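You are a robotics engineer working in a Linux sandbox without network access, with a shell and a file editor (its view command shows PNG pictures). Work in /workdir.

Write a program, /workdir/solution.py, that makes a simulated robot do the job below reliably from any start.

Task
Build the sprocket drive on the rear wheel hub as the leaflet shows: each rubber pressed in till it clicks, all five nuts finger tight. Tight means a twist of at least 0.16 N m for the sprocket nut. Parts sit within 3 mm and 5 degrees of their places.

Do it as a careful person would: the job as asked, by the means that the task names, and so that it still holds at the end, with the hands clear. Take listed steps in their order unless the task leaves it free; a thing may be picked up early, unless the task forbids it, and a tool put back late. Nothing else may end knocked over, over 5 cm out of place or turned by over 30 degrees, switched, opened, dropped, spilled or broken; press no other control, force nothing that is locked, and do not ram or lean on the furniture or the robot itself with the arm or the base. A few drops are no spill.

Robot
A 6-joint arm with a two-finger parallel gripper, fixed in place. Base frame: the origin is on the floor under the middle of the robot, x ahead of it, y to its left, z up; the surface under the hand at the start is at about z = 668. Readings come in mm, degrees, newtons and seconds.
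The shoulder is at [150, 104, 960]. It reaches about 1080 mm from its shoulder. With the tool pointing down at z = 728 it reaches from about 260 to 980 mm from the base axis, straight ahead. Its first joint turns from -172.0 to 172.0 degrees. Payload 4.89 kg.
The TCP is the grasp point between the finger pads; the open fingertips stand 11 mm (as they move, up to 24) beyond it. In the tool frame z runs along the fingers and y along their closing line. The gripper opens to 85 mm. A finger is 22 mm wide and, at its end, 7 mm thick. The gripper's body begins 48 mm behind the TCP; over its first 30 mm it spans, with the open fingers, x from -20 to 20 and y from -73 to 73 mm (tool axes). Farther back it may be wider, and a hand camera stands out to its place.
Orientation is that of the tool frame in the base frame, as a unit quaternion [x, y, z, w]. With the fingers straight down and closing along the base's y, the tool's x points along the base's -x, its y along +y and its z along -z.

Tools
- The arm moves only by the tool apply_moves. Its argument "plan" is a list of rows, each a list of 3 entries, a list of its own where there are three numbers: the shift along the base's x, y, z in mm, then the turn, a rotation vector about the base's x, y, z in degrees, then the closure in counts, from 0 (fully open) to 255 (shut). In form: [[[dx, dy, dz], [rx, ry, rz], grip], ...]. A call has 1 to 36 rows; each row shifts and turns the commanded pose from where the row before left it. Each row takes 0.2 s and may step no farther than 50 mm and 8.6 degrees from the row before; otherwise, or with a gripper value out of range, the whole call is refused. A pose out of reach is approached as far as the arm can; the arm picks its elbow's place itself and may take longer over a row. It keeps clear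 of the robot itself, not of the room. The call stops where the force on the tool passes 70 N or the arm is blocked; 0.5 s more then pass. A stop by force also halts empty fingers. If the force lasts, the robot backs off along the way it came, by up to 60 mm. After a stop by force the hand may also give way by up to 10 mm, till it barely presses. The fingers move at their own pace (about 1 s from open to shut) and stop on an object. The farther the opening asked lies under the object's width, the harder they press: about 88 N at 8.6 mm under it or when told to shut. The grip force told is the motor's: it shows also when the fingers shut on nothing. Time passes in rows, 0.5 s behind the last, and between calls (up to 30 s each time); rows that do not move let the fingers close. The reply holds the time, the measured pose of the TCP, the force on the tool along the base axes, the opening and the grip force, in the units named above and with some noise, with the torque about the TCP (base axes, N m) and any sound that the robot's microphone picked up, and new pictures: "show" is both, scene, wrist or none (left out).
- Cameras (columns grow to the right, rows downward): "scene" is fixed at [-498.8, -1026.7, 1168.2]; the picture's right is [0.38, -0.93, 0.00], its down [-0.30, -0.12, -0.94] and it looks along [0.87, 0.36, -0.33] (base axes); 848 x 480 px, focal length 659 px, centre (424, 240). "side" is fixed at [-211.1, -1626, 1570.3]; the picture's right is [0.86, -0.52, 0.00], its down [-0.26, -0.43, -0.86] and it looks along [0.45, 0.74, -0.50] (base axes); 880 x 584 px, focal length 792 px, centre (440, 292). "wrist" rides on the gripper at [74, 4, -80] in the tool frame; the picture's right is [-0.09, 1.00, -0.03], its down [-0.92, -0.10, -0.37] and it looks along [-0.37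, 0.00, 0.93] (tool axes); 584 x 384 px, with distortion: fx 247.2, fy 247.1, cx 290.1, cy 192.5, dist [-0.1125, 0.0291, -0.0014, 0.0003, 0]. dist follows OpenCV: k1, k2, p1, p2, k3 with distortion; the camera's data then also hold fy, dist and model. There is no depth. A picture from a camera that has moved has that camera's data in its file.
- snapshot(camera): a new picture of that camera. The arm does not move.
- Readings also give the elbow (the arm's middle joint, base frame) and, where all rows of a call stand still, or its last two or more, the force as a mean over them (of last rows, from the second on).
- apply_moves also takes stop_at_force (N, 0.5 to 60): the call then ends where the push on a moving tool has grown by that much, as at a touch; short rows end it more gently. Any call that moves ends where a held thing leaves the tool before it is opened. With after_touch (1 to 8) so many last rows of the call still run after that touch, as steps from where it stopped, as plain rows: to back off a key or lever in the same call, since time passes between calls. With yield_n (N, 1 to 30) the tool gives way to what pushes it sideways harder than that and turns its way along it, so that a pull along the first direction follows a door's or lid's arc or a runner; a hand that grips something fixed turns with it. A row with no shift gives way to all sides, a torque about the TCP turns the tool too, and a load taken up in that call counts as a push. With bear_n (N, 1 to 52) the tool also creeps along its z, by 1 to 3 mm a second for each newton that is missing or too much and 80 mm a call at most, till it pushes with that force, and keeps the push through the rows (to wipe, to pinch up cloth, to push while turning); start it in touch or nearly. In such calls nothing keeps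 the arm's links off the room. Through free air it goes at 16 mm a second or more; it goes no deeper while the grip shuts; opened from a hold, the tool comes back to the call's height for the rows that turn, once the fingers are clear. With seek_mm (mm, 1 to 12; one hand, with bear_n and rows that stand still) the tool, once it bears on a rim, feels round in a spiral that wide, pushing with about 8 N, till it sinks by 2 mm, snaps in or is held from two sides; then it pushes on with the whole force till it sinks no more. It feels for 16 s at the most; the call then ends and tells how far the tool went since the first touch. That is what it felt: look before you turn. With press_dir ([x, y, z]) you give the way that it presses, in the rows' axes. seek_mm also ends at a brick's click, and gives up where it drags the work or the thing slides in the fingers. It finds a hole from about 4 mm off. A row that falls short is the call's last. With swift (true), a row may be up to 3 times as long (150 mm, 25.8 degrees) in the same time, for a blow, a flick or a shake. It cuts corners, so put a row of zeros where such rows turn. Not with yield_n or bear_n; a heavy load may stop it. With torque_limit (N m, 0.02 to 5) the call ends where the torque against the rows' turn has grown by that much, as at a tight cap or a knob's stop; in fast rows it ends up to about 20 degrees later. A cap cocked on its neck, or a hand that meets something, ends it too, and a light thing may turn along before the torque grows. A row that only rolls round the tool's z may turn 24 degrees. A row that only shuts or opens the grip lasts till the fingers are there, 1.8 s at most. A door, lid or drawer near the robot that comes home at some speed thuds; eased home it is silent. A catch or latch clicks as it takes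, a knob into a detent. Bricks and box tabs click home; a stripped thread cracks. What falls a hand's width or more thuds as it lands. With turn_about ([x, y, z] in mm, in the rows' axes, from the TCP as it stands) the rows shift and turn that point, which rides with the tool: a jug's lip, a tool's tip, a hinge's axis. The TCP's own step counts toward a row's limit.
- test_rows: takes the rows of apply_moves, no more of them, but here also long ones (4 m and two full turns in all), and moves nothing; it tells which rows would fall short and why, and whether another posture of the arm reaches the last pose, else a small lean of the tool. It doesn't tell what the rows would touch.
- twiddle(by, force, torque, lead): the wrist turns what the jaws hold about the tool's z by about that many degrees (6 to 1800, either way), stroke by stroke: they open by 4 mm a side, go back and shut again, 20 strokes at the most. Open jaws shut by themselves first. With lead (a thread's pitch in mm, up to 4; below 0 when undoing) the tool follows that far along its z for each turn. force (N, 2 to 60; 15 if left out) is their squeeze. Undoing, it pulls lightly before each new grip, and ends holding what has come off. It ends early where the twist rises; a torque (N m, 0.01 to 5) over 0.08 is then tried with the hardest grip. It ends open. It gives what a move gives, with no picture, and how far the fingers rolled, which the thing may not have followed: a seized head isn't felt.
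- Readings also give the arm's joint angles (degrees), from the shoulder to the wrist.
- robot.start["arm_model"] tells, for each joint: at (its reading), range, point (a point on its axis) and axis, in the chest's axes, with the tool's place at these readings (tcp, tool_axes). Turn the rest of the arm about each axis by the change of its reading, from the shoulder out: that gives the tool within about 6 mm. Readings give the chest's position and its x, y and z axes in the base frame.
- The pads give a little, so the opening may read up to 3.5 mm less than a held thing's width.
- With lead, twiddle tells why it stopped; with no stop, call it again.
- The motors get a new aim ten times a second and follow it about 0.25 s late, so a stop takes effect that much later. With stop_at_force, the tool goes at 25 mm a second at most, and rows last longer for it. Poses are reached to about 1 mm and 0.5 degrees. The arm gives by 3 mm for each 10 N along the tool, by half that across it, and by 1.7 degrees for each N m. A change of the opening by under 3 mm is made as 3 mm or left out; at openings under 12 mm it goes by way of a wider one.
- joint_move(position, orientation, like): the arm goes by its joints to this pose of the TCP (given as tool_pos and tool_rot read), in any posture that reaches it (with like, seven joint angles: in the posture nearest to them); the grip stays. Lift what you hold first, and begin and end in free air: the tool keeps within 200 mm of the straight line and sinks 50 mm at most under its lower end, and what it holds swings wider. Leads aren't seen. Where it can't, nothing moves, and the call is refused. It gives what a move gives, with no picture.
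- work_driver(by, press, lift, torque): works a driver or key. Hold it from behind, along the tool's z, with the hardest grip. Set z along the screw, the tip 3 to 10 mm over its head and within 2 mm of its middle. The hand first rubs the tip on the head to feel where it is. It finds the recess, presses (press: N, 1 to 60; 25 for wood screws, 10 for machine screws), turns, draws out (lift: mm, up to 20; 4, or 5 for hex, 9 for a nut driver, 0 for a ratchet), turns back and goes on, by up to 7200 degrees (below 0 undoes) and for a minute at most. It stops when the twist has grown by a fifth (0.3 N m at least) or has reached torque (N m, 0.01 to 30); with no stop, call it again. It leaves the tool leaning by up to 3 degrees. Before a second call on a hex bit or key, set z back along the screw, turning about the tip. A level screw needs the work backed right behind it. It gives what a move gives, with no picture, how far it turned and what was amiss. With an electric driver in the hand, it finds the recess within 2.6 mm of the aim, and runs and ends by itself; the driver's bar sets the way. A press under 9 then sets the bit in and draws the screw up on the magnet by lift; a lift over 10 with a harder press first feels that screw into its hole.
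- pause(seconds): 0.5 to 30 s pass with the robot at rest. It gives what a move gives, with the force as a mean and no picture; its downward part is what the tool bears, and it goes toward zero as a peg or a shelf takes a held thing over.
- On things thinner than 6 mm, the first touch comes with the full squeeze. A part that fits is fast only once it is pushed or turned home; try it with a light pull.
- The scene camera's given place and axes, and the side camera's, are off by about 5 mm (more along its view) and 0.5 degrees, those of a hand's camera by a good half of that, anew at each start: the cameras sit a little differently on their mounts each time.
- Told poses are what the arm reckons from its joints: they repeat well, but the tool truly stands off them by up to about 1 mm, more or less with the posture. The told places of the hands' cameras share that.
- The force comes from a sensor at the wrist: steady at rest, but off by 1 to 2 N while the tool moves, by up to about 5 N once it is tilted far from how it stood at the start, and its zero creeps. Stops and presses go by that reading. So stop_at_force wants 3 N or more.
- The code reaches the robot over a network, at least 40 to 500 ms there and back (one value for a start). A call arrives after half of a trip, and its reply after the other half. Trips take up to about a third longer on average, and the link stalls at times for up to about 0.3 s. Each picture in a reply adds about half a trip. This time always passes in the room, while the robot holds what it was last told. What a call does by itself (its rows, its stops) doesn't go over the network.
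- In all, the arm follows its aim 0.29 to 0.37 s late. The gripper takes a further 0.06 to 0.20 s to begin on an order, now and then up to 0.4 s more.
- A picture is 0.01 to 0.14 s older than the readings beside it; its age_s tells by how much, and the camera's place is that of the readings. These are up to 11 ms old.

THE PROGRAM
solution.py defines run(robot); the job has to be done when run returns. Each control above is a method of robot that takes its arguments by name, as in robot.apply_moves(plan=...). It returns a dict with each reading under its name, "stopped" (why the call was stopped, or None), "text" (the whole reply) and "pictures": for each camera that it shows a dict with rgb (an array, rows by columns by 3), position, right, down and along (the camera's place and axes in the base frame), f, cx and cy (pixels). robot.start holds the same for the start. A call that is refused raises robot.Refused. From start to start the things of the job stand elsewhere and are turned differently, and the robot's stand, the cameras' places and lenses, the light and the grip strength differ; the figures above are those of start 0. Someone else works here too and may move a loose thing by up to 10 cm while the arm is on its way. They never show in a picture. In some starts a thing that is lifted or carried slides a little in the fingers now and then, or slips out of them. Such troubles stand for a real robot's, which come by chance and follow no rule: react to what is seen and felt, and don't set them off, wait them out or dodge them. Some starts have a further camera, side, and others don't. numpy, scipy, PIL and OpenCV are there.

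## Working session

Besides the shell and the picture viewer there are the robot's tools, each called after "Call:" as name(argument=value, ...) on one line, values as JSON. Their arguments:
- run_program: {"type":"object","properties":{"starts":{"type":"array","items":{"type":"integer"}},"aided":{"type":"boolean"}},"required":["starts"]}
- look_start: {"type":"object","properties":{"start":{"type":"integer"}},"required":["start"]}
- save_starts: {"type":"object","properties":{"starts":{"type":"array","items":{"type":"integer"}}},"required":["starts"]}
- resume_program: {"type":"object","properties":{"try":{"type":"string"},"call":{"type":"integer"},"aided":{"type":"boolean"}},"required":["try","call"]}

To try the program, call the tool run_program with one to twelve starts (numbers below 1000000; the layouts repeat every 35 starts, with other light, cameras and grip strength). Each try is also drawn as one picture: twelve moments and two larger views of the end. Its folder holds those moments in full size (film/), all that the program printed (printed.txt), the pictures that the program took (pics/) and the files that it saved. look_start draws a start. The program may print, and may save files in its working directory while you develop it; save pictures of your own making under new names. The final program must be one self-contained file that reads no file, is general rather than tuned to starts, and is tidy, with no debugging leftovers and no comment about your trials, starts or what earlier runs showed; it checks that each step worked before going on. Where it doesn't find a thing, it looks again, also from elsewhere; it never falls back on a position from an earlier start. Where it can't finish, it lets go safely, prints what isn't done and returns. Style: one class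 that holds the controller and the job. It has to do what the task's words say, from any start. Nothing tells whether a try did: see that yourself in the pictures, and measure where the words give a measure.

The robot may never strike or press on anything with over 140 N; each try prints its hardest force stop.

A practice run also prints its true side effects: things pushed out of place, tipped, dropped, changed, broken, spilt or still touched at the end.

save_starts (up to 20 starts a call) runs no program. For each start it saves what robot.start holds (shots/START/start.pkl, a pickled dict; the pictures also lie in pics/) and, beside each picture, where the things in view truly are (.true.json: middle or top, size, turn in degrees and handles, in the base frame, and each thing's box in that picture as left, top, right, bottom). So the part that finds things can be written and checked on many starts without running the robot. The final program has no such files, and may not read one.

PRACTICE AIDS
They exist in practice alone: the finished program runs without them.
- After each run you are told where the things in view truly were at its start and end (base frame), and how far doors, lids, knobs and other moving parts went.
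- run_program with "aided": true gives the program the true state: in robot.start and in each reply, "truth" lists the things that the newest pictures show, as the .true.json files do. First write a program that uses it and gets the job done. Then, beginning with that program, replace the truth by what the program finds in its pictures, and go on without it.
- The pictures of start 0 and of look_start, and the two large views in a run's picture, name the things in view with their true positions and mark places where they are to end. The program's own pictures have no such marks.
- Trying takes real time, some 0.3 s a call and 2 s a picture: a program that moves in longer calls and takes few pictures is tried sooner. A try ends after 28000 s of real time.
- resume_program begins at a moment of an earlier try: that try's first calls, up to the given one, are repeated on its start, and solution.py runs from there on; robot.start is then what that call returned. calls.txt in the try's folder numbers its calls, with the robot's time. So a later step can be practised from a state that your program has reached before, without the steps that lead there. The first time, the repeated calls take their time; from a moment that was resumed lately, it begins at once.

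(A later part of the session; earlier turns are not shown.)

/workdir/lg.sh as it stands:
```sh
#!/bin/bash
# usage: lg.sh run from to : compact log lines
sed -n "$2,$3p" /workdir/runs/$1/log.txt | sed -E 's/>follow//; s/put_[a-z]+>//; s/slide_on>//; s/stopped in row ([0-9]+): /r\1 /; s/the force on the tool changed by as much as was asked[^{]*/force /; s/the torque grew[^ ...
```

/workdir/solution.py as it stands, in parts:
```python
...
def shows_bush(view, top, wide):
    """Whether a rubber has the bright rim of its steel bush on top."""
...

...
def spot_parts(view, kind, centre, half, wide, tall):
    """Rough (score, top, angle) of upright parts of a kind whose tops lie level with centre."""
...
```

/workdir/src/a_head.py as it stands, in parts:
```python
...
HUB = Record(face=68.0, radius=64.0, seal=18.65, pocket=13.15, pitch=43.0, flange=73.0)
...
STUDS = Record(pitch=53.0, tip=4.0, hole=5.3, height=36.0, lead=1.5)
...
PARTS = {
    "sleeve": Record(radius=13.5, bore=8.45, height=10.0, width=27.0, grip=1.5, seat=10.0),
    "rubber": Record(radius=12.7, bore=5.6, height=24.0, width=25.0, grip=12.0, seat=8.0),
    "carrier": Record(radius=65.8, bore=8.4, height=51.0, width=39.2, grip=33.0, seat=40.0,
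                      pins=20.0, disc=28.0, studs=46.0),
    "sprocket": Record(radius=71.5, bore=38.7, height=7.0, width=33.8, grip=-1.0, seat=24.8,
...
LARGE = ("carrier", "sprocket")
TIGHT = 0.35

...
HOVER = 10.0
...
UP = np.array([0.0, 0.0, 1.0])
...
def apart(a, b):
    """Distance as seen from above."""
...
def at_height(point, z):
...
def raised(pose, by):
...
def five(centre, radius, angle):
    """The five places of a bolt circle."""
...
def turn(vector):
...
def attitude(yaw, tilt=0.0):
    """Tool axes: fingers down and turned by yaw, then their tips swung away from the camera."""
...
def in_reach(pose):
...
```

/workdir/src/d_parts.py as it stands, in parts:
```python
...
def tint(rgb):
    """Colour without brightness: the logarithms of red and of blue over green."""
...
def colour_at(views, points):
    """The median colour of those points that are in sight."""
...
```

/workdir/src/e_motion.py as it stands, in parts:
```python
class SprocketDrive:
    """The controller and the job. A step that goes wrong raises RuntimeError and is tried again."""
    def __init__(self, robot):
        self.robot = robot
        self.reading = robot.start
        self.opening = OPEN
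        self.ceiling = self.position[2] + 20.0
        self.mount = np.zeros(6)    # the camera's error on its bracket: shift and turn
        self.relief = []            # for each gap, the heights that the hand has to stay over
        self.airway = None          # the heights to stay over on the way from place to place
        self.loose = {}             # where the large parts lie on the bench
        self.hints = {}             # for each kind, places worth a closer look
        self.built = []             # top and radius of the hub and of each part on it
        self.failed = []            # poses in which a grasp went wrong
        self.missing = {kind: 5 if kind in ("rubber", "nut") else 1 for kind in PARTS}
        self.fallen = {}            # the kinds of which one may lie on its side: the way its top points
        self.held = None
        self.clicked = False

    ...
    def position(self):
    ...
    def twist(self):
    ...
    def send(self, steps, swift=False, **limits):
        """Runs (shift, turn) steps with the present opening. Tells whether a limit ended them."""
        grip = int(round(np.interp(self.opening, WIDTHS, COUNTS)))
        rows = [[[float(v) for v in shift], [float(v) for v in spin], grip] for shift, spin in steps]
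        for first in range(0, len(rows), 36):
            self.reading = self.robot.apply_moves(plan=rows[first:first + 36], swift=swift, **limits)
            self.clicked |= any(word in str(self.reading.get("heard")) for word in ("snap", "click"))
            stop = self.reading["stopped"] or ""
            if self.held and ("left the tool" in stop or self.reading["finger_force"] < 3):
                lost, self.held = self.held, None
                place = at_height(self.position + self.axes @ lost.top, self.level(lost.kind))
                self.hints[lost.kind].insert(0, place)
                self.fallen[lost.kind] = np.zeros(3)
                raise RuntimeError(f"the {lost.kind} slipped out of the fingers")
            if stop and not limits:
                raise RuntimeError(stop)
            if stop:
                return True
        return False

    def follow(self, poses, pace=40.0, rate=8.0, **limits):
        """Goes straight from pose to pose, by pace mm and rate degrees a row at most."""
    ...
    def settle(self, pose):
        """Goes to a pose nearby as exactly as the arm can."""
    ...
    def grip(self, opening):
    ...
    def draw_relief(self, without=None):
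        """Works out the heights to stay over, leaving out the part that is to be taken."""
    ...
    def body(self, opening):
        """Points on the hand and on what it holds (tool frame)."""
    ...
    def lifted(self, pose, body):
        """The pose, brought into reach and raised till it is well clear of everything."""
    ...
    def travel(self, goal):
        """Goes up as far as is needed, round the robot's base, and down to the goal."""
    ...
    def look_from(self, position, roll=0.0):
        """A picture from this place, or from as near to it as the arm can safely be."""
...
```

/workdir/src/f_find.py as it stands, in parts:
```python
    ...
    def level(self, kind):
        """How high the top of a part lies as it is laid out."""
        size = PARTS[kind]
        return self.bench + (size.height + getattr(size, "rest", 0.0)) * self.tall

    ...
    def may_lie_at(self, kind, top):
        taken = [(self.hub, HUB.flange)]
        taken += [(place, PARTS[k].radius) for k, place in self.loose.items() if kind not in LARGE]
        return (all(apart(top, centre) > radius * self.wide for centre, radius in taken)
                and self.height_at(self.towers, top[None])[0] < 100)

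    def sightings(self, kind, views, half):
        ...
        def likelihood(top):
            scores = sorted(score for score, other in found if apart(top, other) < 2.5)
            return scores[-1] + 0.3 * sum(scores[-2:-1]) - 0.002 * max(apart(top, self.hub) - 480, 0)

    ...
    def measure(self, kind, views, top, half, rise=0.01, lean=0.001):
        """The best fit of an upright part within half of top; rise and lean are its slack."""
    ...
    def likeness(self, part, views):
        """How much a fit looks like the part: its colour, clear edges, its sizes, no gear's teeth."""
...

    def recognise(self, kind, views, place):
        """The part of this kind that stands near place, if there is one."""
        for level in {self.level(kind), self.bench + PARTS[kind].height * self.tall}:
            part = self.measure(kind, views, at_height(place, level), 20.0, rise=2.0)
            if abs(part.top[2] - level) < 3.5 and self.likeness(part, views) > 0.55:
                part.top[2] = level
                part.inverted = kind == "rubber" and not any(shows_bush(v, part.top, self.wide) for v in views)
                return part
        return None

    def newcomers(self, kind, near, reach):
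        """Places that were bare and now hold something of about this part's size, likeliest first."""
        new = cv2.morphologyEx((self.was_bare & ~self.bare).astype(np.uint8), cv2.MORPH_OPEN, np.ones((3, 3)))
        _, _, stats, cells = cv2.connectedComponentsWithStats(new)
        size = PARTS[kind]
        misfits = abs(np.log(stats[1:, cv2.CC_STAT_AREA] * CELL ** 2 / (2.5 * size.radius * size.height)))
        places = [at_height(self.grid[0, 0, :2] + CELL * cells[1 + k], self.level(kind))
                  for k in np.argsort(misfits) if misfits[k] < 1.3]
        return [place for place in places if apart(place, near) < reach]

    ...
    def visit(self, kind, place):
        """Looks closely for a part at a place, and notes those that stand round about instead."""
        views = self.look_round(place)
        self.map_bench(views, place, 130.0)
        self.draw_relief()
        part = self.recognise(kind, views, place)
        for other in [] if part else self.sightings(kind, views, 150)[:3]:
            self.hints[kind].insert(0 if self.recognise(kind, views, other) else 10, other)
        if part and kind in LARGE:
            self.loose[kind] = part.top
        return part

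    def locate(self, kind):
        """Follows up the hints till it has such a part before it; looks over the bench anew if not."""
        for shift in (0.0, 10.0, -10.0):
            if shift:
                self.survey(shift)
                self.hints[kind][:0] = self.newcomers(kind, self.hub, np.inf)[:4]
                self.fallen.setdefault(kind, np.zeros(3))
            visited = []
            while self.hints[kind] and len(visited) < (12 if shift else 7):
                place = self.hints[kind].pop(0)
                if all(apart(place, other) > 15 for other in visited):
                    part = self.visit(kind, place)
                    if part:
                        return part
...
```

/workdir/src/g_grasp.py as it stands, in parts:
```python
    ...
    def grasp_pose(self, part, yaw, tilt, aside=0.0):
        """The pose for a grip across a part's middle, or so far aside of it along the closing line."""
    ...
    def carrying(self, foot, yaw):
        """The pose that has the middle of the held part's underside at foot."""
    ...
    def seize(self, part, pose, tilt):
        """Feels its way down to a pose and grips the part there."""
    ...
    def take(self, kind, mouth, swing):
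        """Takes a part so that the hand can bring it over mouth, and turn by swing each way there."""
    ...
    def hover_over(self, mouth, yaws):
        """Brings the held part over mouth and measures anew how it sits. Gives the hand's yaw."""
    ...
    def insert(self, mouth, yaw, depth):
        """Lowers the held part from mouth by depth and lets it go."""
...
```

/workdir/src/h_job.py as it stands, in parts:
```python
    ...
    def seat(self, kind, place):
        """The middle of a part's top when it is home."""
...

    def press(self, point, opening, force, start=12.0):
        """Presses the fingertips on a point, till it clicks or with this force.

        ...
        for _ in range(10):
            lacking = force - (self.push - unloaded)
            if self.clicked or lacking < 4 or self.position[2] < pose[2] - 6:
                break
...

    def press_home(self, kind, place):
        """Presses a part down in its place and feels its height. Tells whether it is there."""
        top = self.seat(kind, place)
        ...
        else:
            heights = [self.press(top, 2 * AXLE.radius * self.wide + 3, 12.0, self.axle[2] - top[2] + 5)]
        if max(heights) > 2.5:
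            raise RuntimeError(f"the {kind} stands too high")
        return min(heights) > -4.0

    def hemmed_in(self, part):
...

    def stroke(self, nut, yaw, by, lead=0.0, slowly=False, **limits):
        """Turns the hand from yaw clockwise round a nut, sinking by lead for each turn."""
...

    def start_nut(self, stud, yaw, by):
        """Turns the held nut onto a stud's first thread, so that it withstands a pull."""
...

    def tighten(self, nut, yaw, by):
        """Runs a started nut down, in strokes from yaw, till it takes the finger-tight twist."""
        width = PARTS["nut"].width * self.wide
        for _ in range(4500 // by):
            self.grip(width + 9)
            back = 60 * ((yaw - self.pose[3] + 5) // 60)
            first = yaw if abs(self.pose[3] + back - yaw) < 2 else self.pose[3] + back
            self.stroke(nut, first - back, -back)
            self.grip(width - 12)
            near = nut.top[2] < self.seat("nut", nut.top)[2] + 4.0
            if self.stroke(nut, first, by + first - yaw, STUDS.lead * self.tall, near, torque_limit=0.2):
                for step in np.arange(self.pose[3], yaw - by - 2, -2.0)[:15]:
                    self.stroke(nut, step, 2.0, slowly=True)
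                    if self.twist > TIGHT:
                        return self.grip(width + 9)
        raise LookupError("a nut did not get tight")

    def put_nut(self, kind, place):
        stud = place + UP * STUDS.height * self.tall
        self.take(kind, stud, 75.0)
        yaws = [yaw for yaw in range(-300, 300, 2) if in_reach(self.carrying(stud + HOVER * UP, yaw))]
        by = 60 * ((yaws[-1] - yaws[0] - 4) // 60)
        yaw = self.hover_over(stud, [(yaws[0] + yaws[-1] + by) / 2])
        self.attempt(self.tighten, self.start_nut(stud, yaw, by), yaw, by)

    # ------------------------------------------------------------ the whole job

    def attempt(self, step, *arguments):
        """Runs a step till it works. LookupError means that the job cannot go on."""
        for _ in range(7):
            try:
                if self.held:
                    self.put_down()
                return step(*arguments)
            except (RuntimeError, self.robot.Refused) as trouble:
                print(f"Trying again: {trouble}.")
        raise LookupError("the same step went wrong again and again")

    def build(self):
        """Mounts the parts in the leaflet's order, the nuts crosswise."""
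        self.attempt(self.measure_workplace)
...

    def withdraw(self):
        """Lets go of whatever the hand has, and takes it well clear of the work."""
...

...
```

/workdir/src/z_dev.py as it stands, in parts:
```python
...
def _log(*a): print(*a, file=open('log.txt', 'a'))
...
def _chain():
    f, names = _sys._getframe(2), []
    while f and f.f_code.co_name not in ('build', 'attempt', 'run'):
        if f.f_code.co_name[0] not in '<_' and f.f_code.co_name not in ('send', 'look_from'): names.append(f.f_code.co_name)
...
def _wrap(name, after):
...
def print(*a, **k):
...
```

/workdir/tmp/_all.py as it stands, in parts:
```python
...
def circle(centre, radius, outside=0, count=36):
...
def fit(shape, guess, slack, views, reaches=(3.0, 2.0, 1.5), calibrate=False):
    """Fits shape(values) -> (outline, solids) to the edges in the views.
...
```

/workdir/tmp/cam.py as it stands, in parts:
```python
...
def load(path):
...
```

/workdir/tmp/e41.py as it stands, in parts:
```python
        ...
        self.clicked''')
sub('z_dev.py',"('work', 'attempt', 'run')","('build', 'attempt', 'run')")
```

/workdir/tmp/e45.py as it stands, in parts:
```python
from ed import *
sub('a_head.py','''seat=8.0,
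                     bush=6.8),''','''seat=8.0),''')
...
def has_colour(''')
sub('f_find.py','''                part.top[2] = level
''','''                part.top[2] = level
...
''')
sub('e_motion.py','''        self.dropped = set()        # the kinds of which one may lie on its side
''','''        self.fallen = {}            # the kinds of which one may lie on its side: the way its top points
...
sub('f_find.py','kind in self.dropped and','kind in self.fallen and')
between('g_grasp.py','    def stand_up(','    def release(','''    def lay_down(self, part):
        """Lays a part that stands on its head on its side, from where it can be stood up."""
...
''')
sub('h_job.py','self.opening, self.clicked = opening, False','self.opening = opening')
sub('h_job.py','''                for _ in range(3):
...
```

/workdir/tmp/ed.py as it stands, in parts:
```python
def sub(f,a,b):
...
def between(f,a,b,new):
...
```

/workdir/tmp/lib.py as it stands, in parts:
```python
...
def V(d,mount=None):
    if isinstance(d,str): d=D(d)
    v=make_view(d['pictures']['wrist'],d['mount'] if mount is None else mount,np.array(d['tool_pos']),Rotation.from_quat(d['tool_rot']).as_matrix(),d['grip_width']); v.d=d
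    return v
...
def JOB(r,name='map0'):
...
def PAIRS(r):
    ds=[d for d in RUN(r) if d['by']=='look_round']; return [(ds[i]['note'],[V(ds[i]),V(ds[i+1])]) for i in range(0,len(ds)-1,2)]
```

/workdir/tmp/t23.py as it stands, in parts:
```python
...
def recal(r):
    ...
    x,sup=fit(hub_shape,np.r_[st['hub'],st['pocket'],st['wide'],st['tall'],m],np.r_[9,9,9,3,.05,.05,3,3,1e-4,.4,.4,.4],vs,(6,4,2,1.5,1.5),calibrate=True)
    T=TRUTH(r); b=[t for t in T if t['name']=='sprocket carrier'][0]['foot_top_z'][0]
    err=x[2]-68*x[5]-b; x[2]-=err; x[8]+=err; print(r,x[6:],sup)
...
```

Call:
run_program(starts=[4,6,8,9], aided=true)

```text
start 4: the program ran to its end; ended at 991 s after 460 calls; force stops 0; side effects: gb collar0 was pushed out of place; picture: runs/017_start4/film.png
truly, at the start (base frame, mm): distance sleeve middle [595.0, -607.0, 685.0], turned -89.0 degrees; sprocket carrier middle [685.0, -194.0, 703.0], turned 127.0 degrees; rear sprocket middle [714.0, -563.0, 695.0], turned -113.0 degrees; wheel spacer middle [582.0, -474.0, 687.0], turned 130.0 degrees; cush rubber middle [477.0, -357.0, 691.0], turned 102.0 degrees; cush rubber middle [605.0, -85.0, 691.0], turned -47.0 degrees; cush rubber middle [466.0, -411.0, 691.0], turned 67.0 degrees; cush rubber middle [529.0, -450.0, 691.0], turned -30.0 degrees; cush rubber middle [348.0, -205.0, 691.0], turned 59.0 degrees; sprocket nut middle [772.0, -306.0, 685.0], turned 53.0 degrees; sprocket nut middle [510.0, -613.0, 685.0], turned -45.0 degrees; sprocket nut middle [577.0, -311.0, 685.0], turned -70.0 degrees; sprocket nut middle [483.0, -589.0, 685.0], turned 135.0 degrees; sprocket nut middle [783.0, -409.0, 685.0], turned -45.0 degrees
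truly, at the end (base frame, mm): distance sleeve middle [661.0, -398.0, 743.0], turned -80.0 degrees; sprocket carrier middle [685.0, -194.0, 703.0], turned 127.0 degrees; rear sprocket middle [714.0, -563.0, 695.0], turned -113.0 degrees; wheel spacer middle [582.0, -474.0, 687.0], turned 130.0 degrees; cush rubber middle [477.0, -357.0, 691.0], turned 102.0 degrees; cush rubber middle [605.0, -85.0, 691.0], turned -47.0 degrees; cush rubber middle [466.0, -411.0, 691.0], turned 67.0 degrees; cush rubber middle [529.0, -450.0, 691.0], turned -30.0 degrees; cush rubber middle [348.0, -205.0, 691.0], turned 59.0 degrees; sprocket nut middle [772.0, -306.0, 685.0], turned 53.0 degrees; sprocket nut middle [510.0, -613.0, 685.0], turned -45.0 degrees; sprocket nut middle [577.0, -311.0, 685.0], turned -70.0 degrees; sprocket nut middle [483.0, -589.0, 685.0], turned 135.0 degrees; sprocket nut middle [783.0, -409.0, 685.0], turned -45.0 degrees; thrust collar middle [564.0, -226.0, 685.0], turned -79.0 degrees; knurled cover nut middle [790.0, 58.0, 792.0], turned 93.0 degrees
Trying again: the sleeve slipped out of the fingers.
Trying again: the sleeve would not go into its place.
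Trying again: the sleeve would not go into its place.
Trying again: the sleeve would not go into its place.
Trying again: the sleeve would not go into its place.
Trying again: the sleeve would not go into its place.
Trying again: the sleeve would not go into its place.
Stopped: the same step went wrong again and again.
Not home: 1 x sleeve, 5 x rubber, 1 x carrier, 1 x sprocket, 5 x nut, 1 x spacer

start 6: the program ran to its end; ended at 1958 s after 786 calls; force stops 0; side effects: cd nut1 was turned back after it was tightened; picture: runs/017_start6/film.png
truly, at the start (base frame, mm): distance sleeve middle [689.0, -554.0, 721.0], turned -143.0 degrees; sprocket carrier middle [655.0, -174.0, 743.0], turned -47.0 degrees; rear sprocket middle [813.0, -549.0, 734.0], turned -148.0 degrees; wheel spacer middle [591.0, -302.0, 723.0], turned 168.0 degrees; cush rubber middle [652.0, -394.0, 728.0], turned -38.0 degrees; cush rubber middle [676.0, -287.0, 728.0], turned 163.0 degrees; cush rubber middle [526.0, -227.0, 728.0], turned 116.0 degrees; cush rubber middle [603.0, -470.0, 728.0], turned -127.0 degrees; cush rubber middle [749.0, -265.0, 728.0], turned 144.0 degrees; sprocket nut middle [670.0, -588.0, 722.0], turned 50.0 degrees; sprocket nut middle [563.0, -443.0, 722.0], turned 148.0 degrees; sprocket nut middle [641.0, -433.0, 722.0], turned -12.0 degrees; sprocket nut middle [633.0, -544.0, 722.0], turned 125.0 degrees; sprocket nut middle [674.0, -501.0, 722.0], turned 59.0 degrees
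truly, at the end (base frame, mm): distance sleeve middle [769.0, -381.0, 793.0], turned -143.0 degrees; sprocket carrier middle [769.0, -381.0, 803.0], turned -16.0 degrees; rear sprocket middle [769.0, -382.0, 810.0], turned -159.0 degrees; wheel spacer middle [769.0, -381.0, 837.0], turned 175.0 degrees; cush rubber middle [733.0, -358.0, 783.0], turned 62.0 degrees; cush rubber middle [780.0, -340.0, 783.0], turned -116.0 degrees; cush rubber middle [735.0, -408.0, 783.0], turned 102.0 degrees; cush rubber middle [784.0, -422.0, 783.0], turned -43.0 degrees; cush rubber middle [812.0, -380.0, 783.0], turned -178.0 degrees; sprocket nut middle [755.0, -432.0, 819.0], turned -127.0 degrees; sprocket nut middle [717.0, -384.0, 820.0], turned 37.0 degrees; sprocket nut middle [811.0, -349.0, 820.0], turned -72.0 degrees; sprocket nut middle [751.0, -332.0, 819.0], turned -16.0 degrees; sprocket nut middle [813.0, -410.0, 820.0], turned 10.0 degrees; hub leaflet middle [995.0, -334.0, 848.0], turned -92.0 degrees; sprocket rest middle [807.0, -540.0, 723.0], turned -95.0 degrees
DRILL turned rubber
Trying again: the rubber slipped out of the fingers.
DRILL turned nut
Trying again: the spacer slipped out of the fingers.
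The sprocket drive is built.

start 8: the program ran to its end; ended at 1851 s after 728 calls; force stops 0; side effects: none; picture: runs/017_start8/film.png
truly, at the start (base frame, mm): distance sleeve middle [599.0, 149.0, 786.0], turned 50.0 degrees; sprocket carrier middle [886.0, 359.0, 808.0], turned -99.0 degrees; rear sprocket middle [765.0, -68.0, 798.0], turned 43.0 degrees; wheel spacer middle [877.0, -148.0, 788.0], turned 64.0 degrees; cush rubber middle [518.0, 292.0, 793.0], turned 170.0 degrees; cush rubber middle [738.0, 378.0, 793.0], turned 112.0 degrees; cush rubber middle [930.0, 87.0, 793.0], turned -56.0 degrees; cush rubber middle [859.0, 248.0, 793.0], turned -115.0 degrees; cush rubber middle [592.0, 46.0, 793.0], turned 88.0 degrees; sprocket nut middle [738.0, 314.0, 786.0], turned 110.0 degrees; sprocket nut middle [600.0, -59.0, 786.0], turned -96.0 degrees; sprocket nut middle [625.0, 239.0, 786.0], turned 75.0 degrees; sprocket nut middle [533.0, 126.0, 786.0], turned -82.0 degrees; sprocket nut middle [659.0, 180.0, 786.0], turned -11.0 degrees
truly, at the end (base frame, mm): distance sleeve middle [795.0, 96.0, 859.0], turned 50.0 degrees; sprocket carrier middle [795.0, 96.0, 870.0], turned -102.0 degrees; rear sprocket middle [794.0, 96.0, 877.0], turned 42.0 degrees; wheel spacer middle [795.0, 97.0, 905.0], turned 62.0 degrees; cush rubber middle [755.0, 78.0, 850.0], turned 97.0 degrees; cush rubber middle [765.0, 129.0, 850.0], turned 133.0 degrees; cush rubber middle [816.0, 135.0, 850.0], turned -29.0 degrees; cush rubber middle [800.0, 53.0, 850.0], turned -114.0 degrees; cush rubber middle [838.0, 88.0, 850.0], turned 5.0 degrees; sprocket nut middle [767.0, 49.0, 887.0], turned 75.0 degrees; sprocket nut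 middle [831.0, 56.0, 887.0], turned -104.0 degrees; sprocket nut middle [742.0, 108.0, 887.0], turned 15.0 degrees; sprocket nut middle [844.0, 118.0, 887.0], turned -103.0 degrees; sprocket nut middle [789.0, 150.0, 887.0], turned -37.0 degrees; sprocket rest middle [774.0, -90.0, 787.0], turned -123.0 degrees; hub leaflet middle [1113.0, 71.0, 917.0], turned -100.0 degrees
DRILL turned rubber
DRILL turned nut
The sprocket drive is built.

start 9: the program ran to its end; ended at 932 s after 402 calls; force stops 0; side effects: none; picture: runs/017_start9/film.png
truly, at the start (base frame, mm): distance sleeve middle [517.0, -483.0, 714.0], turned 136.0 degrees; sprocket carrier middle [649.0, -123.0, 735.0], turned 150.0 degrees; rear sprocket middle [765.0, -500.0, 727.0], turned -9.0 degrees; wheel spacer middle [515.0, -610.0, 716.0], turned 0.0 degrees; cush rubber middle [442.0, -168.0, 721.0], turned 88.0 degrees; cush rubber middle [446.0, -307.0, 721.0], turned -113.0 degrees; cush rubber middle [799.0, -218.0, 721.0], turned -139.0 degrees; cush rubber middle [491.0, -287.0, 721.0], turned -98.0 degrees; cush rubber middle [540.0, -330.0, 721.0], turned 167.0 degrees; sprocket nut middle [637.0, -520.0, 715.0], turned -122.0 degrees; sprocket nut middle [788.0, -359.0, 715.0], turned -15.0 degrees; sprocket nut middle [387.0, -170.0, 715.0], turned 141.0 degrees; sprocket nut middle [456.0, -522.0, 715.0], turned -52.0 degrees; sprocket nut middle [572.0, -429.0, 715.0], turned 132.0 degrees
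truly, at the end (base frame, mm): distance sleeve middle [672.0, -303.0, 784.0], turned 138.0 degrees; sprocket carrier middle [671.0, -303.0, 794.0], turned 140.0 degrees; rear sprocket middle [765.0, -500.0, 727.0], turned -9.0 degrees; wheel spacer middle [515.0, -610.0, 716.0], turned 0.0 degrees; cush rubber middle [641.0, -339.0, 775.0], turned 88.0 degrees; cush rubber middle [628.0, -285.0, 775.0], turned -146.0 degrees; cush rubber middle [674.0, -256.0, 775.0], turned -78.0 degrees; cush rubber middle [717.0, -291.0, 775.0], turned 158.0 degrees; sprocket nut middle [637.0, -520.0, 715.0], turned -122.0 degrees; sprocket nut middle [576.0, -495.0, 715.0], turned -10.0 degrees; sprocket nut middle [387.0, -170.0, 715.0], turned 141.0 degrees; sprocket nut middle [456.0, -522.0, 715.0], turned -52.0 degrees; sprocket nut middle [572.0, -429.0, 715.0], turned 132.0 degrees; hub leaflet middle [920.0, -186.0, 838.0], turned -82.0 degrees
DRILL turned rubber
Trying again: the carrier stands too high.
Stopped: no carrier was found.
Not home: 1 x carrier, 1 x sprocket, 5 x nut, 1 x spacer
```

```bash
cd /workdir; n=$(grep -n PRINT runs/017_start4/log.txt | head -1 | cut -d: -f1); ./lg.sh 017_start4 $((n-14)) $((n)); grep -n -B1 "likeness sleeve" runs/017_start4/log.txt | grep -v "^--" | sed -E 's/ lean\[[^]]*\]//; s/ +/ /g; s/ err.*//' | paste - - | awk '$NF>0.4' | cut -c1-130; grep "survey \[" runs/017_start4/log.txt | head -1
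```

```text
60 t163 take>pick>travel d[ -66.48 -209.84 12.45] j-86.2 F[-0.2, 0.2, 0.6] T[0.03] w46.5 f0.2 
 look v027 take>pick>look
 measure sleeve q0.93 d[ -66.31 -209.41 -49.11] a40.0 err[ 0.07 -0.16 0.46] yaw-89.0 tilt0
62 t165 take>pick>seize>settle d[ -66.58 -209.84 12.35] j-86.3 F[-0.6, 0.6, 0.4] T[0.02] w35.1 f0.0 
63 t166 take>pick>seize>settle d[ -66.08 -208.94 12.35] j-86.2 F[-0.2, 0.2, 0.3] T[0.01] w35.1 f0.1 
64 t168 take>pick>seize>settle d[ -66.18 -208.94 12.25] j-86.2 F[-0.1, 0.1, 0.0] T[0.01] w35.1 f0.1 
65 t169 take>pick>seize>settle d[ -66.48 -209.84 11.95] j-86.3 F[-0.4, -0.2, -0.1] T[0.01] w35.1 f0.1 
66 t174 take>pick>seize>feel d[ -66.38 -209.54 -31.55] j-86.3 F[-0.4, 0.3, 0.3] T[0.03] w35.1 f0.1 
67 t176 take>pick>seize>grip d[ -66.38 -209.54 -31.35] j-86.3 F[-0.1, -0.3, 0.9] T[0.03] w23.7 f44.0 
68 t180 hover_over>travel d[ 0.42 0.06 85.85] j-74.1 F[-0.4, 0.6, 0.5] T[0.03] w23.1 f43.4 
 look v028 hover_over>look
 measure sleeve q0.86 d[-0.07 0.05 68.09] a-0.0 err[-0.69 0.29 0.66] yaw-81.0 tilt0
70 t182 insert>offers>settle d[ 0.22 0.06 78.95] j-74.1 F[-0.3, -0.3, 0.0] T[0.03] w23.1 f43.9 
71 t187 insert>feel d[ 0.02 -0.04 33.45] j-74.1 F[-0.7, 0.0, 1.2] T[0.01] w12.9 f14.6 STOP r25 the held thing left the tool; the commanded pose is now the measured on 
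PRINT Trying again: the sleeve slipped out of the fingers.
61- measure sleeve q0.84 d[ -66.38 -209.26 -49.23] a36.0	62: likeness sleeve 0.85
67- measure sleeve q0.73 d[ -66.24 -209.48 -49.53] a28.0	68: likeness sleeve 0.74
102- measure sleeve q0.72 d[-164.88 -504.73 -49.72] a48.0	103: likeness sleeve 0.76
121- measure sleeve q0.75 d[-265.95 -305.73 -50.23] a4.0	122: likeness sleeve 0.77
188- measure sleeve q0.82 d[-155.41 121.93 -50.14] a52.0	189: likeness sleeve 0.76
251- measure sleeve q0.82 d[-154.89 -120.38 -50.37] a32.0	252: likeness sleeve 0.78
315- measure sleeve q0.83 d[-154.85 120.1 -50.24] a48.0	316: likeness sleeve 0.74
378- measure sleeve q0.83 d[-72.03 183.14 -49.99] a0.0	379: likeness sleeve 0.71
446- measure sleeve q0.82 d[-153.18 120.71 -50.04] a36.0	447: likeness sleeve 0.76
   survey [ 661.38 -397.76  738.85] 0.8565875581165984 0.8576894889340113 680.5314132962557 [ 0.49 -1.01  5.85 -0.25 -0.12  0.16]
```

```bash
cd /workdir; n=$(grep -n "PRINT.*too high" runs/017_start9/log.txt | head -1 | cut -d: -f1); ./lg.sh 017_start9 $((n-12)) $((n+16));  grep "survey \[" runs/017_start9/log.txt | head -1
```

```text
 look v074 hover_over>look
 measure carrier q0.72 d[ 0.74 -0.38 101.87] a50.3 lean[-0.04 0.81] err[-0.25 -0.34 0.78] yaw140.0 tilt1
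324 t746 insert>offers>settle d[-0.01 0.66 98.05] j-88.2 F[0.3, -0.4, -4.8] T[0.03] w43.5 f33.2 
325 t753 insert>feel d[ 0.19 0.56 44.65] j-88.1 F[0.6, -0.4, -2.7] T[0.02] w43.5 f32.7 STOP r30 force 
326 t754 insert>release>grip d[ 0.19 0.56 44.65] j-88.1 F[0.1, -0.3, -0.3] T[0.01] w51.2 f0.1 
327 t757 press_home>press>travel d[ 0.09 0.66 54.85] j-88.1 F[0.5, -0.3, -0.1] T[0.01] w51.2 f0.1 
328 t759 press_home>press>travel d[ 0.09 -0.14 89.55] j-87.6 F[0.5, 0.2, -5.5] T[0.02] w43.5 f32.2 
329 t760 press_home>press>settle d[ 0.19 0.06 89.85] j-87.5 F[0.2, -0.5, -5.3] T[0.01] w43.5 f32.4 
330 t763 press_home>press>feel d[ 0.39 0.36 75.55] j-87.6 F[0.7, 0.3, -4.9] T[0.11] w43.5 f32.9 STOP r11 force 
331 t765 press_home>press>rise d[ 0.49 0.16 75.25] j-87.8 F[-1.0, 0.9, 4.4] T[0.21] w43.5 f33.3 
332 t766 press_home>press>rise d[ 0.29 0.26 80.45] j-87.5 F[0.4, 0.5, -5.6] T[-0.02] w43.5 f32.5 
 excess 10.1 clicked False
PRINT Trying again: the carrier stands too high.
333 t768 press_home>press>travel d[ 0.09 0.26 108.25] j-87.4 F[0.2, -0.2, -6.0] T[-0.01] w43.5 f33.2 
334 t770 press_home>press>travel d[ 0.19 -0.34 89.95] j-88.2 F[0.4, 0.8, -5.1] T[0.01] w43.5 f33.3 
335 t772 press_home>press>settle d[-0.11 0.06 90.45] j-87.6 F[3.1, 0.0, -5.3] T[0.02] w43.5 f32.6 
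336 t776 press_home>press>feel d[ 0.29 0.36 59.85] j-87.5 F[3.8, 0.3, -5.1] T[0.01] w43.5 f33.2 
337 t777 press_home>press>rise d[ 0.29 0.36 64.75] j-87.5 F[0.7, -0.3, -5.6] T[0.0] w43.5 f33.2 
 excess -5.3 clicked False
338 t782 take>locate>survey>travel d[100.29 93.36 305.85] j-0.1 F[-0.4, -0.2, -0.2] T[0.01] w85.2 f0.1 
 look v075 take>locate>survey>look
340 t785 take>locate>survey>travel d[129.49 349.86 304.75] j0.0 F[0.1, -0.4, -0.4] T[0.02] w85.2 f0.1 
 look v076 take>locate>survey>look
342 t789 take>locate>survey>travel d[ 68.49 600.16 305.75] j0.2 F[0.5, 0.6, -0.5] T[0.0] w85.2 f0.1 
 look v077 take>locate>survey>look
344 t792 take>locate>survey>travel d[-251.71 590.56 304.95] j-0.2 F[0.8, 0.0, -0.1] T[0.0] w85.2 f0.0 
 look v078 take>locate>survey>look
346 t796 take>locate>survey>travel d[-155.71 371.26 305.15] j-0.2 F[0.6, 0.0, -0.2] T[0.01] w85.2 f0.0 
 look v079 take>locate>survey>look
   survey [ 671.01 -302.96  779.25] 1.0896667485715519 1.0329607364018083 709.0121818658199 [-1.26 -1.36  0.6   0.25  0.18 -0.1 ]
```

```bash
cd /workdir
cd tmp; cat > t48.py <<'E'
from lib import *
import re
ims=[]
for r in sorted(glob.glob('/workdir/runs/01[14-7]_*')):
    name=r.split('/')[-1]; maps=sorted(glob.glob(r+'/map*.z'))
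    if not maps: continue
    J=JOB(name,maps[0].split('/')[-1][:-2]); seen=[]; fs=sorted(glob.glob(r+'/v*.pkl')); ds=[pickle.load(open(f,'rb')) for f in fs]
    idx=[i for i,d in enumerate(ds) if 'look_round' in d['by']]
    for i in idx[::2]:
        if i+1>=len(ds): continue
        for t in (ds[i].get('truth') or [])+(ds[i+1].get('truth') or []):
            if t['name'] not in ('thrust collar','distance sleeve') or t['tilt']>3 or apart(t['centre'],ds[i]['tool_pos'])>75 or apart(t['centre'],J.hub)<20 or any(apart(t['centre'],s)<9 for s in seen) or len(seen)>3: continue
            seen.append(t['centre']); vs=[V(fs[i]),V(fs[i+1])]; J.bench=ds[i]['state']['bench']; R=t['size'][0]/2*.97
            sh=lambda v:(np.vstack([circle(v[:3],v[3],1),circle(v[:3],v[4])]),[])
            v,sup=fit(sh,np.r_[at_height(t['centre'],t['foot_top_z'][1]),R*(.62 if 'sleeve' in t['name'] else .56),R],[2,2,2,2,2],vs)
            cols=[colour_at([w],circle(v[:3],(v[3]+v[4])/2)[:,:3]) for w in vs]; tt=np.array([tint(c)-J.white for c in cols])
            c=[np.log(c+3)-[J.white[0],0,J.white[1]] for c in cols]; c=np.exp(c); hue=(c[:,0]-c[:,1])/(c[:,0]-c[:,2])
            print(name[2:].replace('_start','/'),t['name'][:3],f"w{J.wide:.2f}",[int(x) for x in t['size']],f"b/r {v[3]/v[4]:.2f} db {v[3]-8.45*J.wide:.1f} dr {v[4]-13.5*J.wide:.1f} dz {v[2]-J.level('sleeve'):.1f} hue",hue,f"hub {apart(v,J.hub):.0f}")
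E
python3 t48.py | sort -k2,2 -s | awk '!s[$2 $3 $NF]++'
```

```text
1/0 dis w1.02 [29, 27, 10] b/r 0.54 db -0.9 dr 0.6 dz -2.6 hue [0.29 0.29] hub 317
1/11 dis w1.03 [29, 28, 12] b/r 0.58 db -0.5 dr 0.3 dz -1.5 hue [0.3  0.26] hub 150
1/20 dis w1.00 [28, 27, 9] b/r 0.60 db -0.2 dr 0.1 dz -1.2 hue [0.27 0.14] hub 119
1/24 dis w0.93 [26, 25, 10] b/r 0.58 db -0.4 dr 0.3 dz -1.6 hue [0.22 0.25] hub 199
1/28 dis w1.01 [28, 27, 11] b/r 0.55 db -0.6 dr 0.7 dz -1.7 hue [0.3  0.33] hub 406
1/31 dis w1.06 [30, 28, 11] b/r 0.57 db -0.6 dr 0.4 dz -1.0 hue [0.36 0.4 ] hub 123
1/34 dis w1.11 [31, 30, 10] b/r 0.54 db -0.9 dr 0.7 dz -2.1 hue [0.38 0.37] hub 352
1/7 dis w1.07 [30, 28, 11] b/r 0.58 db -0.5 dr 0.2 dz -0.9 hue [0.39 0.38] hub 331
4/18 dis w1.13 [32, 30, 11] b/r 0.60 db -0.4 dr -0.0 dz -0.3 hue [0.25 0.24] hub 418
4/18 dis w1.13 [32, 30, 11] b/r 0.56 db -0.6 dr 0.8 dz -1.0 hue [0.26 0.25] hub 477
4/3 dis w1.02 [29, 27, 11] b/r 0.57 db -0.5 dr 0.4 dz -1.0 hue [0.23 0.26] hub 229
4/31 dis w1.06 [30, 28, 11] b/r 0.57 db -0.7 dr 0.3 dz -1.2 hue [0.36 0.35] hub 124
4/31 dis w1.06 [30, 28, 11] b/r 0.56 db -0.7 dr 0.4 dz -1.1 hue [0.36 0.38] hub 209
5/1 dis w0.93 [26, 25, 10] b/r 0.57 db -0.6 dr 0.2 dz -1.7 hue [0.33 0.35] hub 253
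5/2 dis w1.03 [29, 27, 10] b/r 0.57 db -0.6 dr 0.4 dz -1.8 hue [0.23 0.28] hub 210
5/31 dis w1.07 [30, 28, 11] b/r 0.58 db -0.5 dr 0.3 dz -1.0 hue [0.37 0.35] hub 124
6/1 dis w0.93 [26, 25, 10] b/r 0.57 db -0.5 dr 0.2 dz -1.5 hue [0.35 0.35] hub 248
6/11 dis w1.03 [29, 28, 12] b/r 0.56 db -0.6 dr 0.6 dz -1.9 hue [0.28 0.26] hub 252
6/18 dis w1.13 [32, 30, 11] b/r 0.60 db -0.4 dr -0.0 dz -0.4 hue [0.23 0.23] hub 345
6/24 dis w0.93 [26, 25, 10] b/r 0.58 db -0.4 dr 0.3 dz -1.4 hue [0.24 0.25] hub 370
7/4 dis w0.86 [24, 23, 9] b/r 0.55 db -0.7 dr 0.4 dz -1.5 hue [0.37 0.34] hub 219
7/6 dis w0.99 [28, 27, 11] b/r 0.57 db -0.6 dr 0.4 dz -1.0 hue [0.34 0.29] hub 190
7/8 dis w1.02 [29, 27, 11] b/r 0.56 db -0.4 dr 1.0 dz -2.2 hue [0.34 0.35] hub 203
7/9 dis w1.09 [31, 29, 10] b/r 0.57 db -0.6 dr 0.4 dz -2.3 hue [0.26 0.26] hub 238
1/11 thr w1.03 [24, 22, 11] b/r 0.60 db -1.8 dr -2.4 dz -1.4 hue [0.31 0.29] hub 557
5/11 thr w1.03 [24, 22, 11] b/r 0.61 db -1.7 dr -2.4 dz -1.2 hue [0.28 0.28] hub 724
5/11 thr w1.03 [24, 22, 11] b/r 0.63 db -1.3 dr -2.1 dz -1.3 hue [0.29 0.27] hub 211
5/18 thr w1.13 [25, 24, 11] b/r 0.61 db -1.9 dr -2.7 dz -1.7 hue [0.25 0.26] hub 535
7/4 thr w0.86 [24, 23, 9] b/r 0.59 db -0.1 dr 0.5 dz -0.9 hue [0.37 0.36] hub 405
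7/4 thr w0.86 [24, 23, 9] b/r 0.62 db 0.1 dr 0.3 dz -1.3 hue [0.35 0.37] hub 198
7/4 thr w0.86 [24, 23, 9] b/r 0.61 db 0.0 dr 0.3 dz -1.3 hue [0.38 0.34] hub 196
```

```bash
cd /workdir; grep -n "excess\|PRINT" runs/017_start6/log.txt | tail -9 | tr -s ' ' | tr '\n' ';'; echo; grep -A1 "hover_over>look" runs/017_start{6,8}/log.txt | grep "measure nut" | awk '{print $NF}' | tr '\n' ' '; echo; for n in $(grep -n "excess" runs/017_start6/log.txt | tail -6 | head -5 | cut -d: -f1); do sed -n "$((n-32)),$((n))p" runs/017_start6/log.txt | grep tighten | sed -E 's/.*tighten>([a-z]).* (-?[0-9.]+) *\] j([-0-9.]+) .*T\[[^,]*, [^,]*, ([^]]*)\] w([0-9.]+) f[0-9.]+ ?(S?).*/\1 j\3 T\4 w\5\6/' | tail -17 | tr '\n' ';'; echo; echo; done
```

```text
528:PRINT DRILL turned nut;622: excess 0.1 clicked False;686: excess -0.1 clicked False;751: excess 0.0 clicked False;815: excess 0.3 clicked False;877: excess 0.3 clicked False;891:PRINT Trying again: the spacer slipped out of the fingers.;959: excess 0.2 clicked False;961:PRINT The sprocket drive is built.;
tilt180 tilt0 tilt1 tilt0 tilt0 tilt180 tilt0 tilt1 tilt1 tilt1 
s j-149.1 T0.0 w26.1;g j-149.1 T0.01 w16.8;s j107.6 T0.02 w16.8;s j150.7 T-0.01 w16.8;g j150.6 T0.0 w26.1;s j-149.3 T0.0 w26.1;g j-149.3 T-0.01 w16.8;s j107.8 T-0.01 w16.8;s j150.4 T0.0 w16.8;g j150.4 T0.0 w26.1;s j-149.2 T0.02 w26.1;g j-149.2 T0.03 w16.8;s j52.9 T-0.25 w16.8S;s j54.2 T0.09 w16.8;s j56.4 T0.34 w17.2;s j59.0 T0.36 w17.2;g j59.5 T-0.01 w26.1;

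g j-148.9 T0.02 w16.8;s j107.6 T0.0 w16.8;s j150.4 T0.02 w16.8;g j150.5 T0.0 w26.1;s j-149.6 T0.0 w26.1;g j-149.5 T0.01 w16.8;s j107.4 T0.01 w16.8;s j150.1 T0.0 w16.8;g j150.1 T0.01 w26.1;s j-149.2 T0.0 w26.1;g j-149.2 T0.0 w16.8;s j50.5 T-0.25 w17.2S;s j51.8 T0.02 w16.8;s j54.0 T0.21 w17.2;s j56.5 T0.35 w17.2;s j58.6 T0.38 w17.2;g j58.4 T0.01 w26.1;

g j-150.3 T0.0 w16.8;s j106.3 T-0.01 w16.8;s j149.0 T0.01 w16.8;g j149.0 T0.01 w26.1;s j-150.5 T0.0 w26.1;g j-150.5 T0.01 w16.8;s j106.2 T0.0 w16.8;s j149.4 T-0.01 w16.8;g j149.3 T0.01 w26.1;s j-150.8 T-0.01 w26.1;g j-150.7 T0.0 w16.8;s j49.7 T-0.27 w16.8S;s j51.0 T0.04 w16.8;s j53.3 T0.31 w16.8;s j55.5 T0.35 w17.2;s j57.7 T0.4 w17.2;g j57.5 T-0.01 w26.5;

s j106.4 T0.01 w16.8;s j149.3 T0.0 w16.8;g j149.2 T0.0 w26.1;s j-151.0 T0.01 w26.1;g j-150.9 T0.01 w16.8;s j106.4 T0.02 w16.8;s j149.0 T0.01 w16.8;g j149.0 T0.0 w26.1;s j-151.1 T0.0 w26.1;g j-151.0 T-0.01 w16.8;s j106.4 T0.02 w16.8;s j127.7 T-0.26 w16.8S;s j129.2 T0.02 w16.8;s j131.3 T0.29 w17.2;s j133.7 T0.33 w17.2;s j135.5 T0.38 w17.2;g j135.3 T-0.02 w26.1;

s j-150.7 T0.0 w26.1;g j-150.6 T-0.01 w16.8;s j150.0 T0.0 w16.8;g j150.2 T0.01 w26.1;s j-150.9 T0.0 w26.1;g j-150.9 T-0.01 w16.8;s j107.1 T0.01 w16.8;s j149.8 T0.01 w16.8;g j149.9 T0.0 w26.1;s j-150.4 T-0.01 w26.1;g j-150.3 T0.01 w16.8;s j50.8 T-0.25 w16.8S;s j51.8 T0.02 w16.8;s j54.2 T0.33 w17.2;s j56.5 T0.33 w17.2;s j58.6 T0.38 w17.2;g j58.5 T0.0 w26.1;
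```

```bash
cd /workdir/tmp; cat > e46.py <<'E'
from ed import *
sub('a_head.py','TIGHT = 0.35','TIGHT = 0.3')
sub('e_motion.py','''        self.held = None
        self.clicked''','''        self.strangers = None       # where other kits' rings lie that look like the sleeve
        self.held = None
        self.lost = None            # where the part last taken has slipped out of the fingers
        self.clicked''')
between('e_motion.py','                lost, self.held = self.held, None','            if stop and not limits','''                part, self.held = self.held, None
                self.lost = at_height(self.position + self.axes @ part.top, self.level(part.kind))
                self.hints[part.kind].insert(0, self.lost)
                self.fallen[part.kind] = np.zeros(3)
                raise RuntimeError(f"the {part.kind} slipped out of the fingers")
''')
sub('f_find.py','''            return scores[-1] + 0.3 * sum(scores[-2:-1]) - 0.002 * max(apart(top, self.hub) - 480, 0)''',
'''            remoteness = max(apart(top, self.hub) - (0 if kind == "sleeve" else 480), 0)
            return scores[-1] + 0.3 * sum(scores[-2:-1]) - 0.002 * remoteness''')
sub('f_find.py','''        return (all(apart(top, centre) > radius''','''        taken += [(place, 10.0) for place in self.strangers or [] if kind == "sleeve"]
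        return (all(apart(top, centre) > radius''')
between('f_find.py','    def recognise(','    def newcomers(','''    def recognise(self, kind, views, place, levels=None):
        """The part of this kind that stands near place, if there is one."""
        for level in levels or {self.level(kind), self.bench + PARTS[kind].height * self.tall}:
            part = self.measure(kind, views, at_height(place, level), 8.0 if levels else 20.0, rise=2.0)
            if abs(part.top[2] - level) < 3.5 and self.likeness(part, views) > 0.55:
                part.top[2] = level
                part.inverted = kind == "rubber" and not any(shows_bush(v, part.top, self.wide) for v in views)
                return part
        return None

    def find_on_hub(self, kind):
        """A dropped part that stands on what has been built so far, if there is one."""
        views = [self.look_from(self.axle + 60 * UP, roll) for roll in (-120, 0, 120)]
        for level in {round(top[2] + PARTS[kind].height * self.tall, 1) for top, _ in self.built}:
            for view in views:
                for score, top, _ in spot_parts(view, kind, at_height(self.hub, level), 70, self.wide, self.tall):
                    if score > 0.4 and all(np.linalg.norm(top - other) > 8 for other, _ in self.built):
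                        part = self.recognise(kind, views, top, [level])
                        if part:
                            return part
        return None

''')
sub('f_find.py','if apart(place, near) < reach]','if apart(place, near) < reach and self.may_lie_at(kind, place)]')
sub('f_find.py','''        if part and kind in LARGE:
            self.loose[kind] = part.top
        return part
''','''        if not part:
            over_hub = kind in self.fallen and apart(place, self.hub) < 1.5 * HUB.radius * self.wide
            return self.find_on_hub(kind) if over_hub else None
        if kind in LARGE:
            self.loose[kind] = part.top
        if kind == "sleeve" and self.strangers is None:
            self.strangers = [other for other in self.hints[kind] if apart(other, part.top) > 120]
            self.hints[kind] = []
        return part
''')
sub('f_find.py','np.inf)[:4]\n','np.inf)[:4] + [self.hub]\n')
sub('g_grasp.py','''        size = PARTS[kind]
        tips = mouth''','''        size, self.lost = PARTS[kind], None
        tips = mouth''')
sub('h_job.py','''    def press(self, point, opening, force, start=12.0):''','''    def bulk(self, kind, place):
        """Top and radius of the cylinders that make up a part when it is home."""
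        size, top = PARTS[kind], self.seat(kind, place)
        if kind != "carrier":
            return [(top, size.radius * self.wide)]
        plate, tips = (top + UP * (z - size.height) * self.tall for z in (size.disc, size.studs))
        studs = [(tip, STUDS.hole * self.wide) for tip in five(tips, STUDS.pitch * self.wide, self.pocket + 36)]
        return studs + [(plate, size.radius * self.wide), (top, size.width / 2 * self.wide)]

    def fell_at(self, place):
        return self.lost is not None and apart(self.lost, place) < 4.0

    def press(self, point, opening, force, start=25.0):''')
sub('h_job.py','''            lacking = force - (self.push - unloaded)
''','''            lacking = (force if self.position[2] < pose[2] + 6 else min(force, 15.0)) - (self.push - unloaded)
''')
sub('h_job.py','self.axle[2] - top[2] + 5)]','self.axle[2] - top[2] + 18)]')
sub('h_job.py','''        if max(heights) > 2.5:
            raise RuntimeError(f"the {kind} stands too high")
        return min(heights) > -4.0
''','''        return np.abs(heights).max() < 2.5
''')
sub('h_job.py','''and feels its height. Tells whether it is there."""''','''and tells whether it is felt at the right height."""''')
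between('h_job.py','    def stroke(','    def start_nut(','''    def stroke(self, nut, yaw, by, lead=0.0, **limits):
        """Turns the hand from yaw clockwise round a nut, sinking by lead for each turn."""
        rate = 8.0 if abs(by) < 30 or nut.tilt else 22.0
        poses = [np.r_[nut.top - UP * lead * angle / 360 - attitude(yaw - angle, nut.tilt) @ nut.offset,
                       yaw - angle, nut.tilt]
                 for angle in np.linspace(0, by, int(abs(by) / (rate - 0.7)) + 2)[1:]]
        stopped = self.follow(poses, rate=rate, **limits)
        nut.top = nut.top - UP * lead * (yaw - self.pose[3]) / 360
        return stopped

''')
between('h_job.py','    def tighten(','    # ------------------------------------------------------------ the whole job','''    def tighten(self, nut, yaw, by):
        """Runs a started nut down, in strokes from yaw, till it takes the finger-tight twist.

        The last turns go in short steps, because a stop would turn the nut back a little.
        """
        width, lead = PARTS["nut"].width * self.wide, STUDS.lead * self.tall
        aim = TIGHT + 0.05
        for _ in range(4500 // by):
            loaded = self.twist
            self.grip(width + 9)
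            if loaded - self.twist > TIGHT:
                return
            if loaded > aim:
                aim = self.twist + TIGHT + 0.05
            back = 60 * ((yaw - self.pose[3] + 5) // 60)
            first = yaw if abs(self.pose[3] + back - yaw) < 2 else self.pose[3] + back
            self.stroke(nut, first - back, -back)
            self.grip(width - 12)
            loose = 360 * (nut.top[2] - self.seat("nut", nut.top)[2] - 2.0) / lead
            if loose > 30:
                self.stroke(nut, first, min(loose, by + first - yaw), lead, torque_limit=0.15)
            for _ in range(40):
                left = self.pose[3] - yaw + by
                if left < 3 or self.twist > aim:
                    break
                self.stroke(nut, self.pose[3], min(left, 20.0, 3 + 50 * (aim - self.twist)), lead)
        raise LookupError("a nut did not get tight")

    def put_nut(self, kind, place):
        """Screws a nut on. One that drops onto the stud's tip is gripped again right there."""
        size, stud = PARTS[kind], place + UP * STUDS.height * self.tall
        self.take(kind, stud, 75.0)
        yaws = [yaw for yaw in range(-300, 300, 2) if in_reach(self.carrying(stud + HOVER * UP, yaw))]
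        by = 60 * ((yaws[-1] - yaws[0] - 4) // 60)
        yaw, tilt = (yaws[0] + yaws[-1] + by) / 2, self.held.tilt
        try:
            nut = self.start_nut(stud, self.hover_over(stud, [yaw]), by)
        except RuntimeError:
            if not self.fell_at(stud):
                raise
            part = Record(kind=kind, top=stud + UP * size.height * self.tall, angle=0.0)
            pose = self.grasp_pose(part, yaw, tilt)
            self.grip(size.width * self.wide + 12)
            self.follow([raised(pose, 15.0)])
            self.seize(part, pose, tilt)
            nut = self.start_nut(stud, yaw, by)
        self.attempt(self.tighten, nut, yaw, by)

''')
between('h_job.py','    def build(','    def withdraw(','''    def bring(self, kind, place):
        """Brings a part to its place. One that drops right over it may get there by itself."""
        steps = {"sleeve": self.slide_on, "rubber": self.put_rubber, "carrier": self.put_wheel,
                 "sprocket": self.put_wheel, "nut": self.put_nut, "spacer": self.slide_on}
        try:
            steps[kind](kind, place)
        except RuntimeError:
            if kind == "nut" or not self.fell_at(place):
                raise
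            print(f"The {kind} slipped out of the fingers right over its place.")

    def mount(self, kind, place):
        """Puts a part on and checks by touch that it is home."""
        below, self.clicked = self.built, False
        for _ in range(3):
            self.attempt(self.bring, kind, place)
            self.built = below + self.bulk(kind, place)
            self.draw_relief()
            if any(self.attempt(self.press_home, kind, place) for _ in range(2)):
                self.missing[kind] -= self.clicked or kind != "rubber"
                self.hints[kind] = [other for other in self.hints[kind] if self.may_lie_at(kind, other)]
                return
            print(f"Trying again: the {kind} is not felt in its place.")
            self.travel(self.lifted(self.pose, self.body(self.opening)))
            self.built = below
            self.hints[kind].insert(0, place)
            self.fallen.setdefault(kind, np.zeros(3))
        raise LookupError(f"the {kind} would not stay in its place")

    def build(self):
        """Mounts the parts in the leaflet's order, the nuts crosswise."""
        self.attempt(self.measure_workplace)
        self.mount_part("sleeve", self.hub)
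        for pocket in five(self.hub, HUB.pitch * self.wide, self.pocket):
            self.mount_part("rubber", pocket)
        self.attempt(self.make_room)
        self.mount_part("carrier", self.hub)
        self.mount_part("sprocket", self.hub)
        for stud in five(self.hub, STUDS.pitch * self.wide, self.pocket + 36)[[0, 2, 4, 1, 3]]:
            self.mount_part("nut", stud)
        self.mount_part("spacer", self.hub)

'''.replace('def mount(','def mount_part('))
sub('z_dev.py',"('build', 'attempt', 'run')","('build', 'bring', 'attempt', 'run')")
E
python3 e46.py; cd ..; cat >> src/z_dev.py <<'E'
_wrap('tighten', lambda self, out, nut, *a: _log(f'   tight reckon {nut.top[2] - self.seat("nut", nut.top)[2]:.2f}'))
E
cat > src/y_drill.py <<'E'


# practice drill: lets parts go over the hub on purpose to exercise the recovery
_hover = SprocketDrive.hover_over
def _hover2(self, mouth, yaws):
    done = vars(self).setdefault('_fell', []); kind = self.held.kind; n = done.count(kind); done.append(kind)
    yaw = _hover(self, mouth, yaws)
    if n == 0 or (n == 2 and kind in ('rubber', 'nut')):
        if n: self.settle(self.carrying(self.hub + turn(36 * UP) @ (mouth - self.hub) + HOVER * UP, yaw))
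        print('DRILL drop', kind, n); self.grip(self.reading['grip_width'] + 6)
    return yaw
SprocketDrive.hover_over = _hover2
E
./mk.sh y_drill.py z_dev.py; python3 -m pyflakes solution.py 2>/dev/null | head
```

```text
1539 ../solution.py
```

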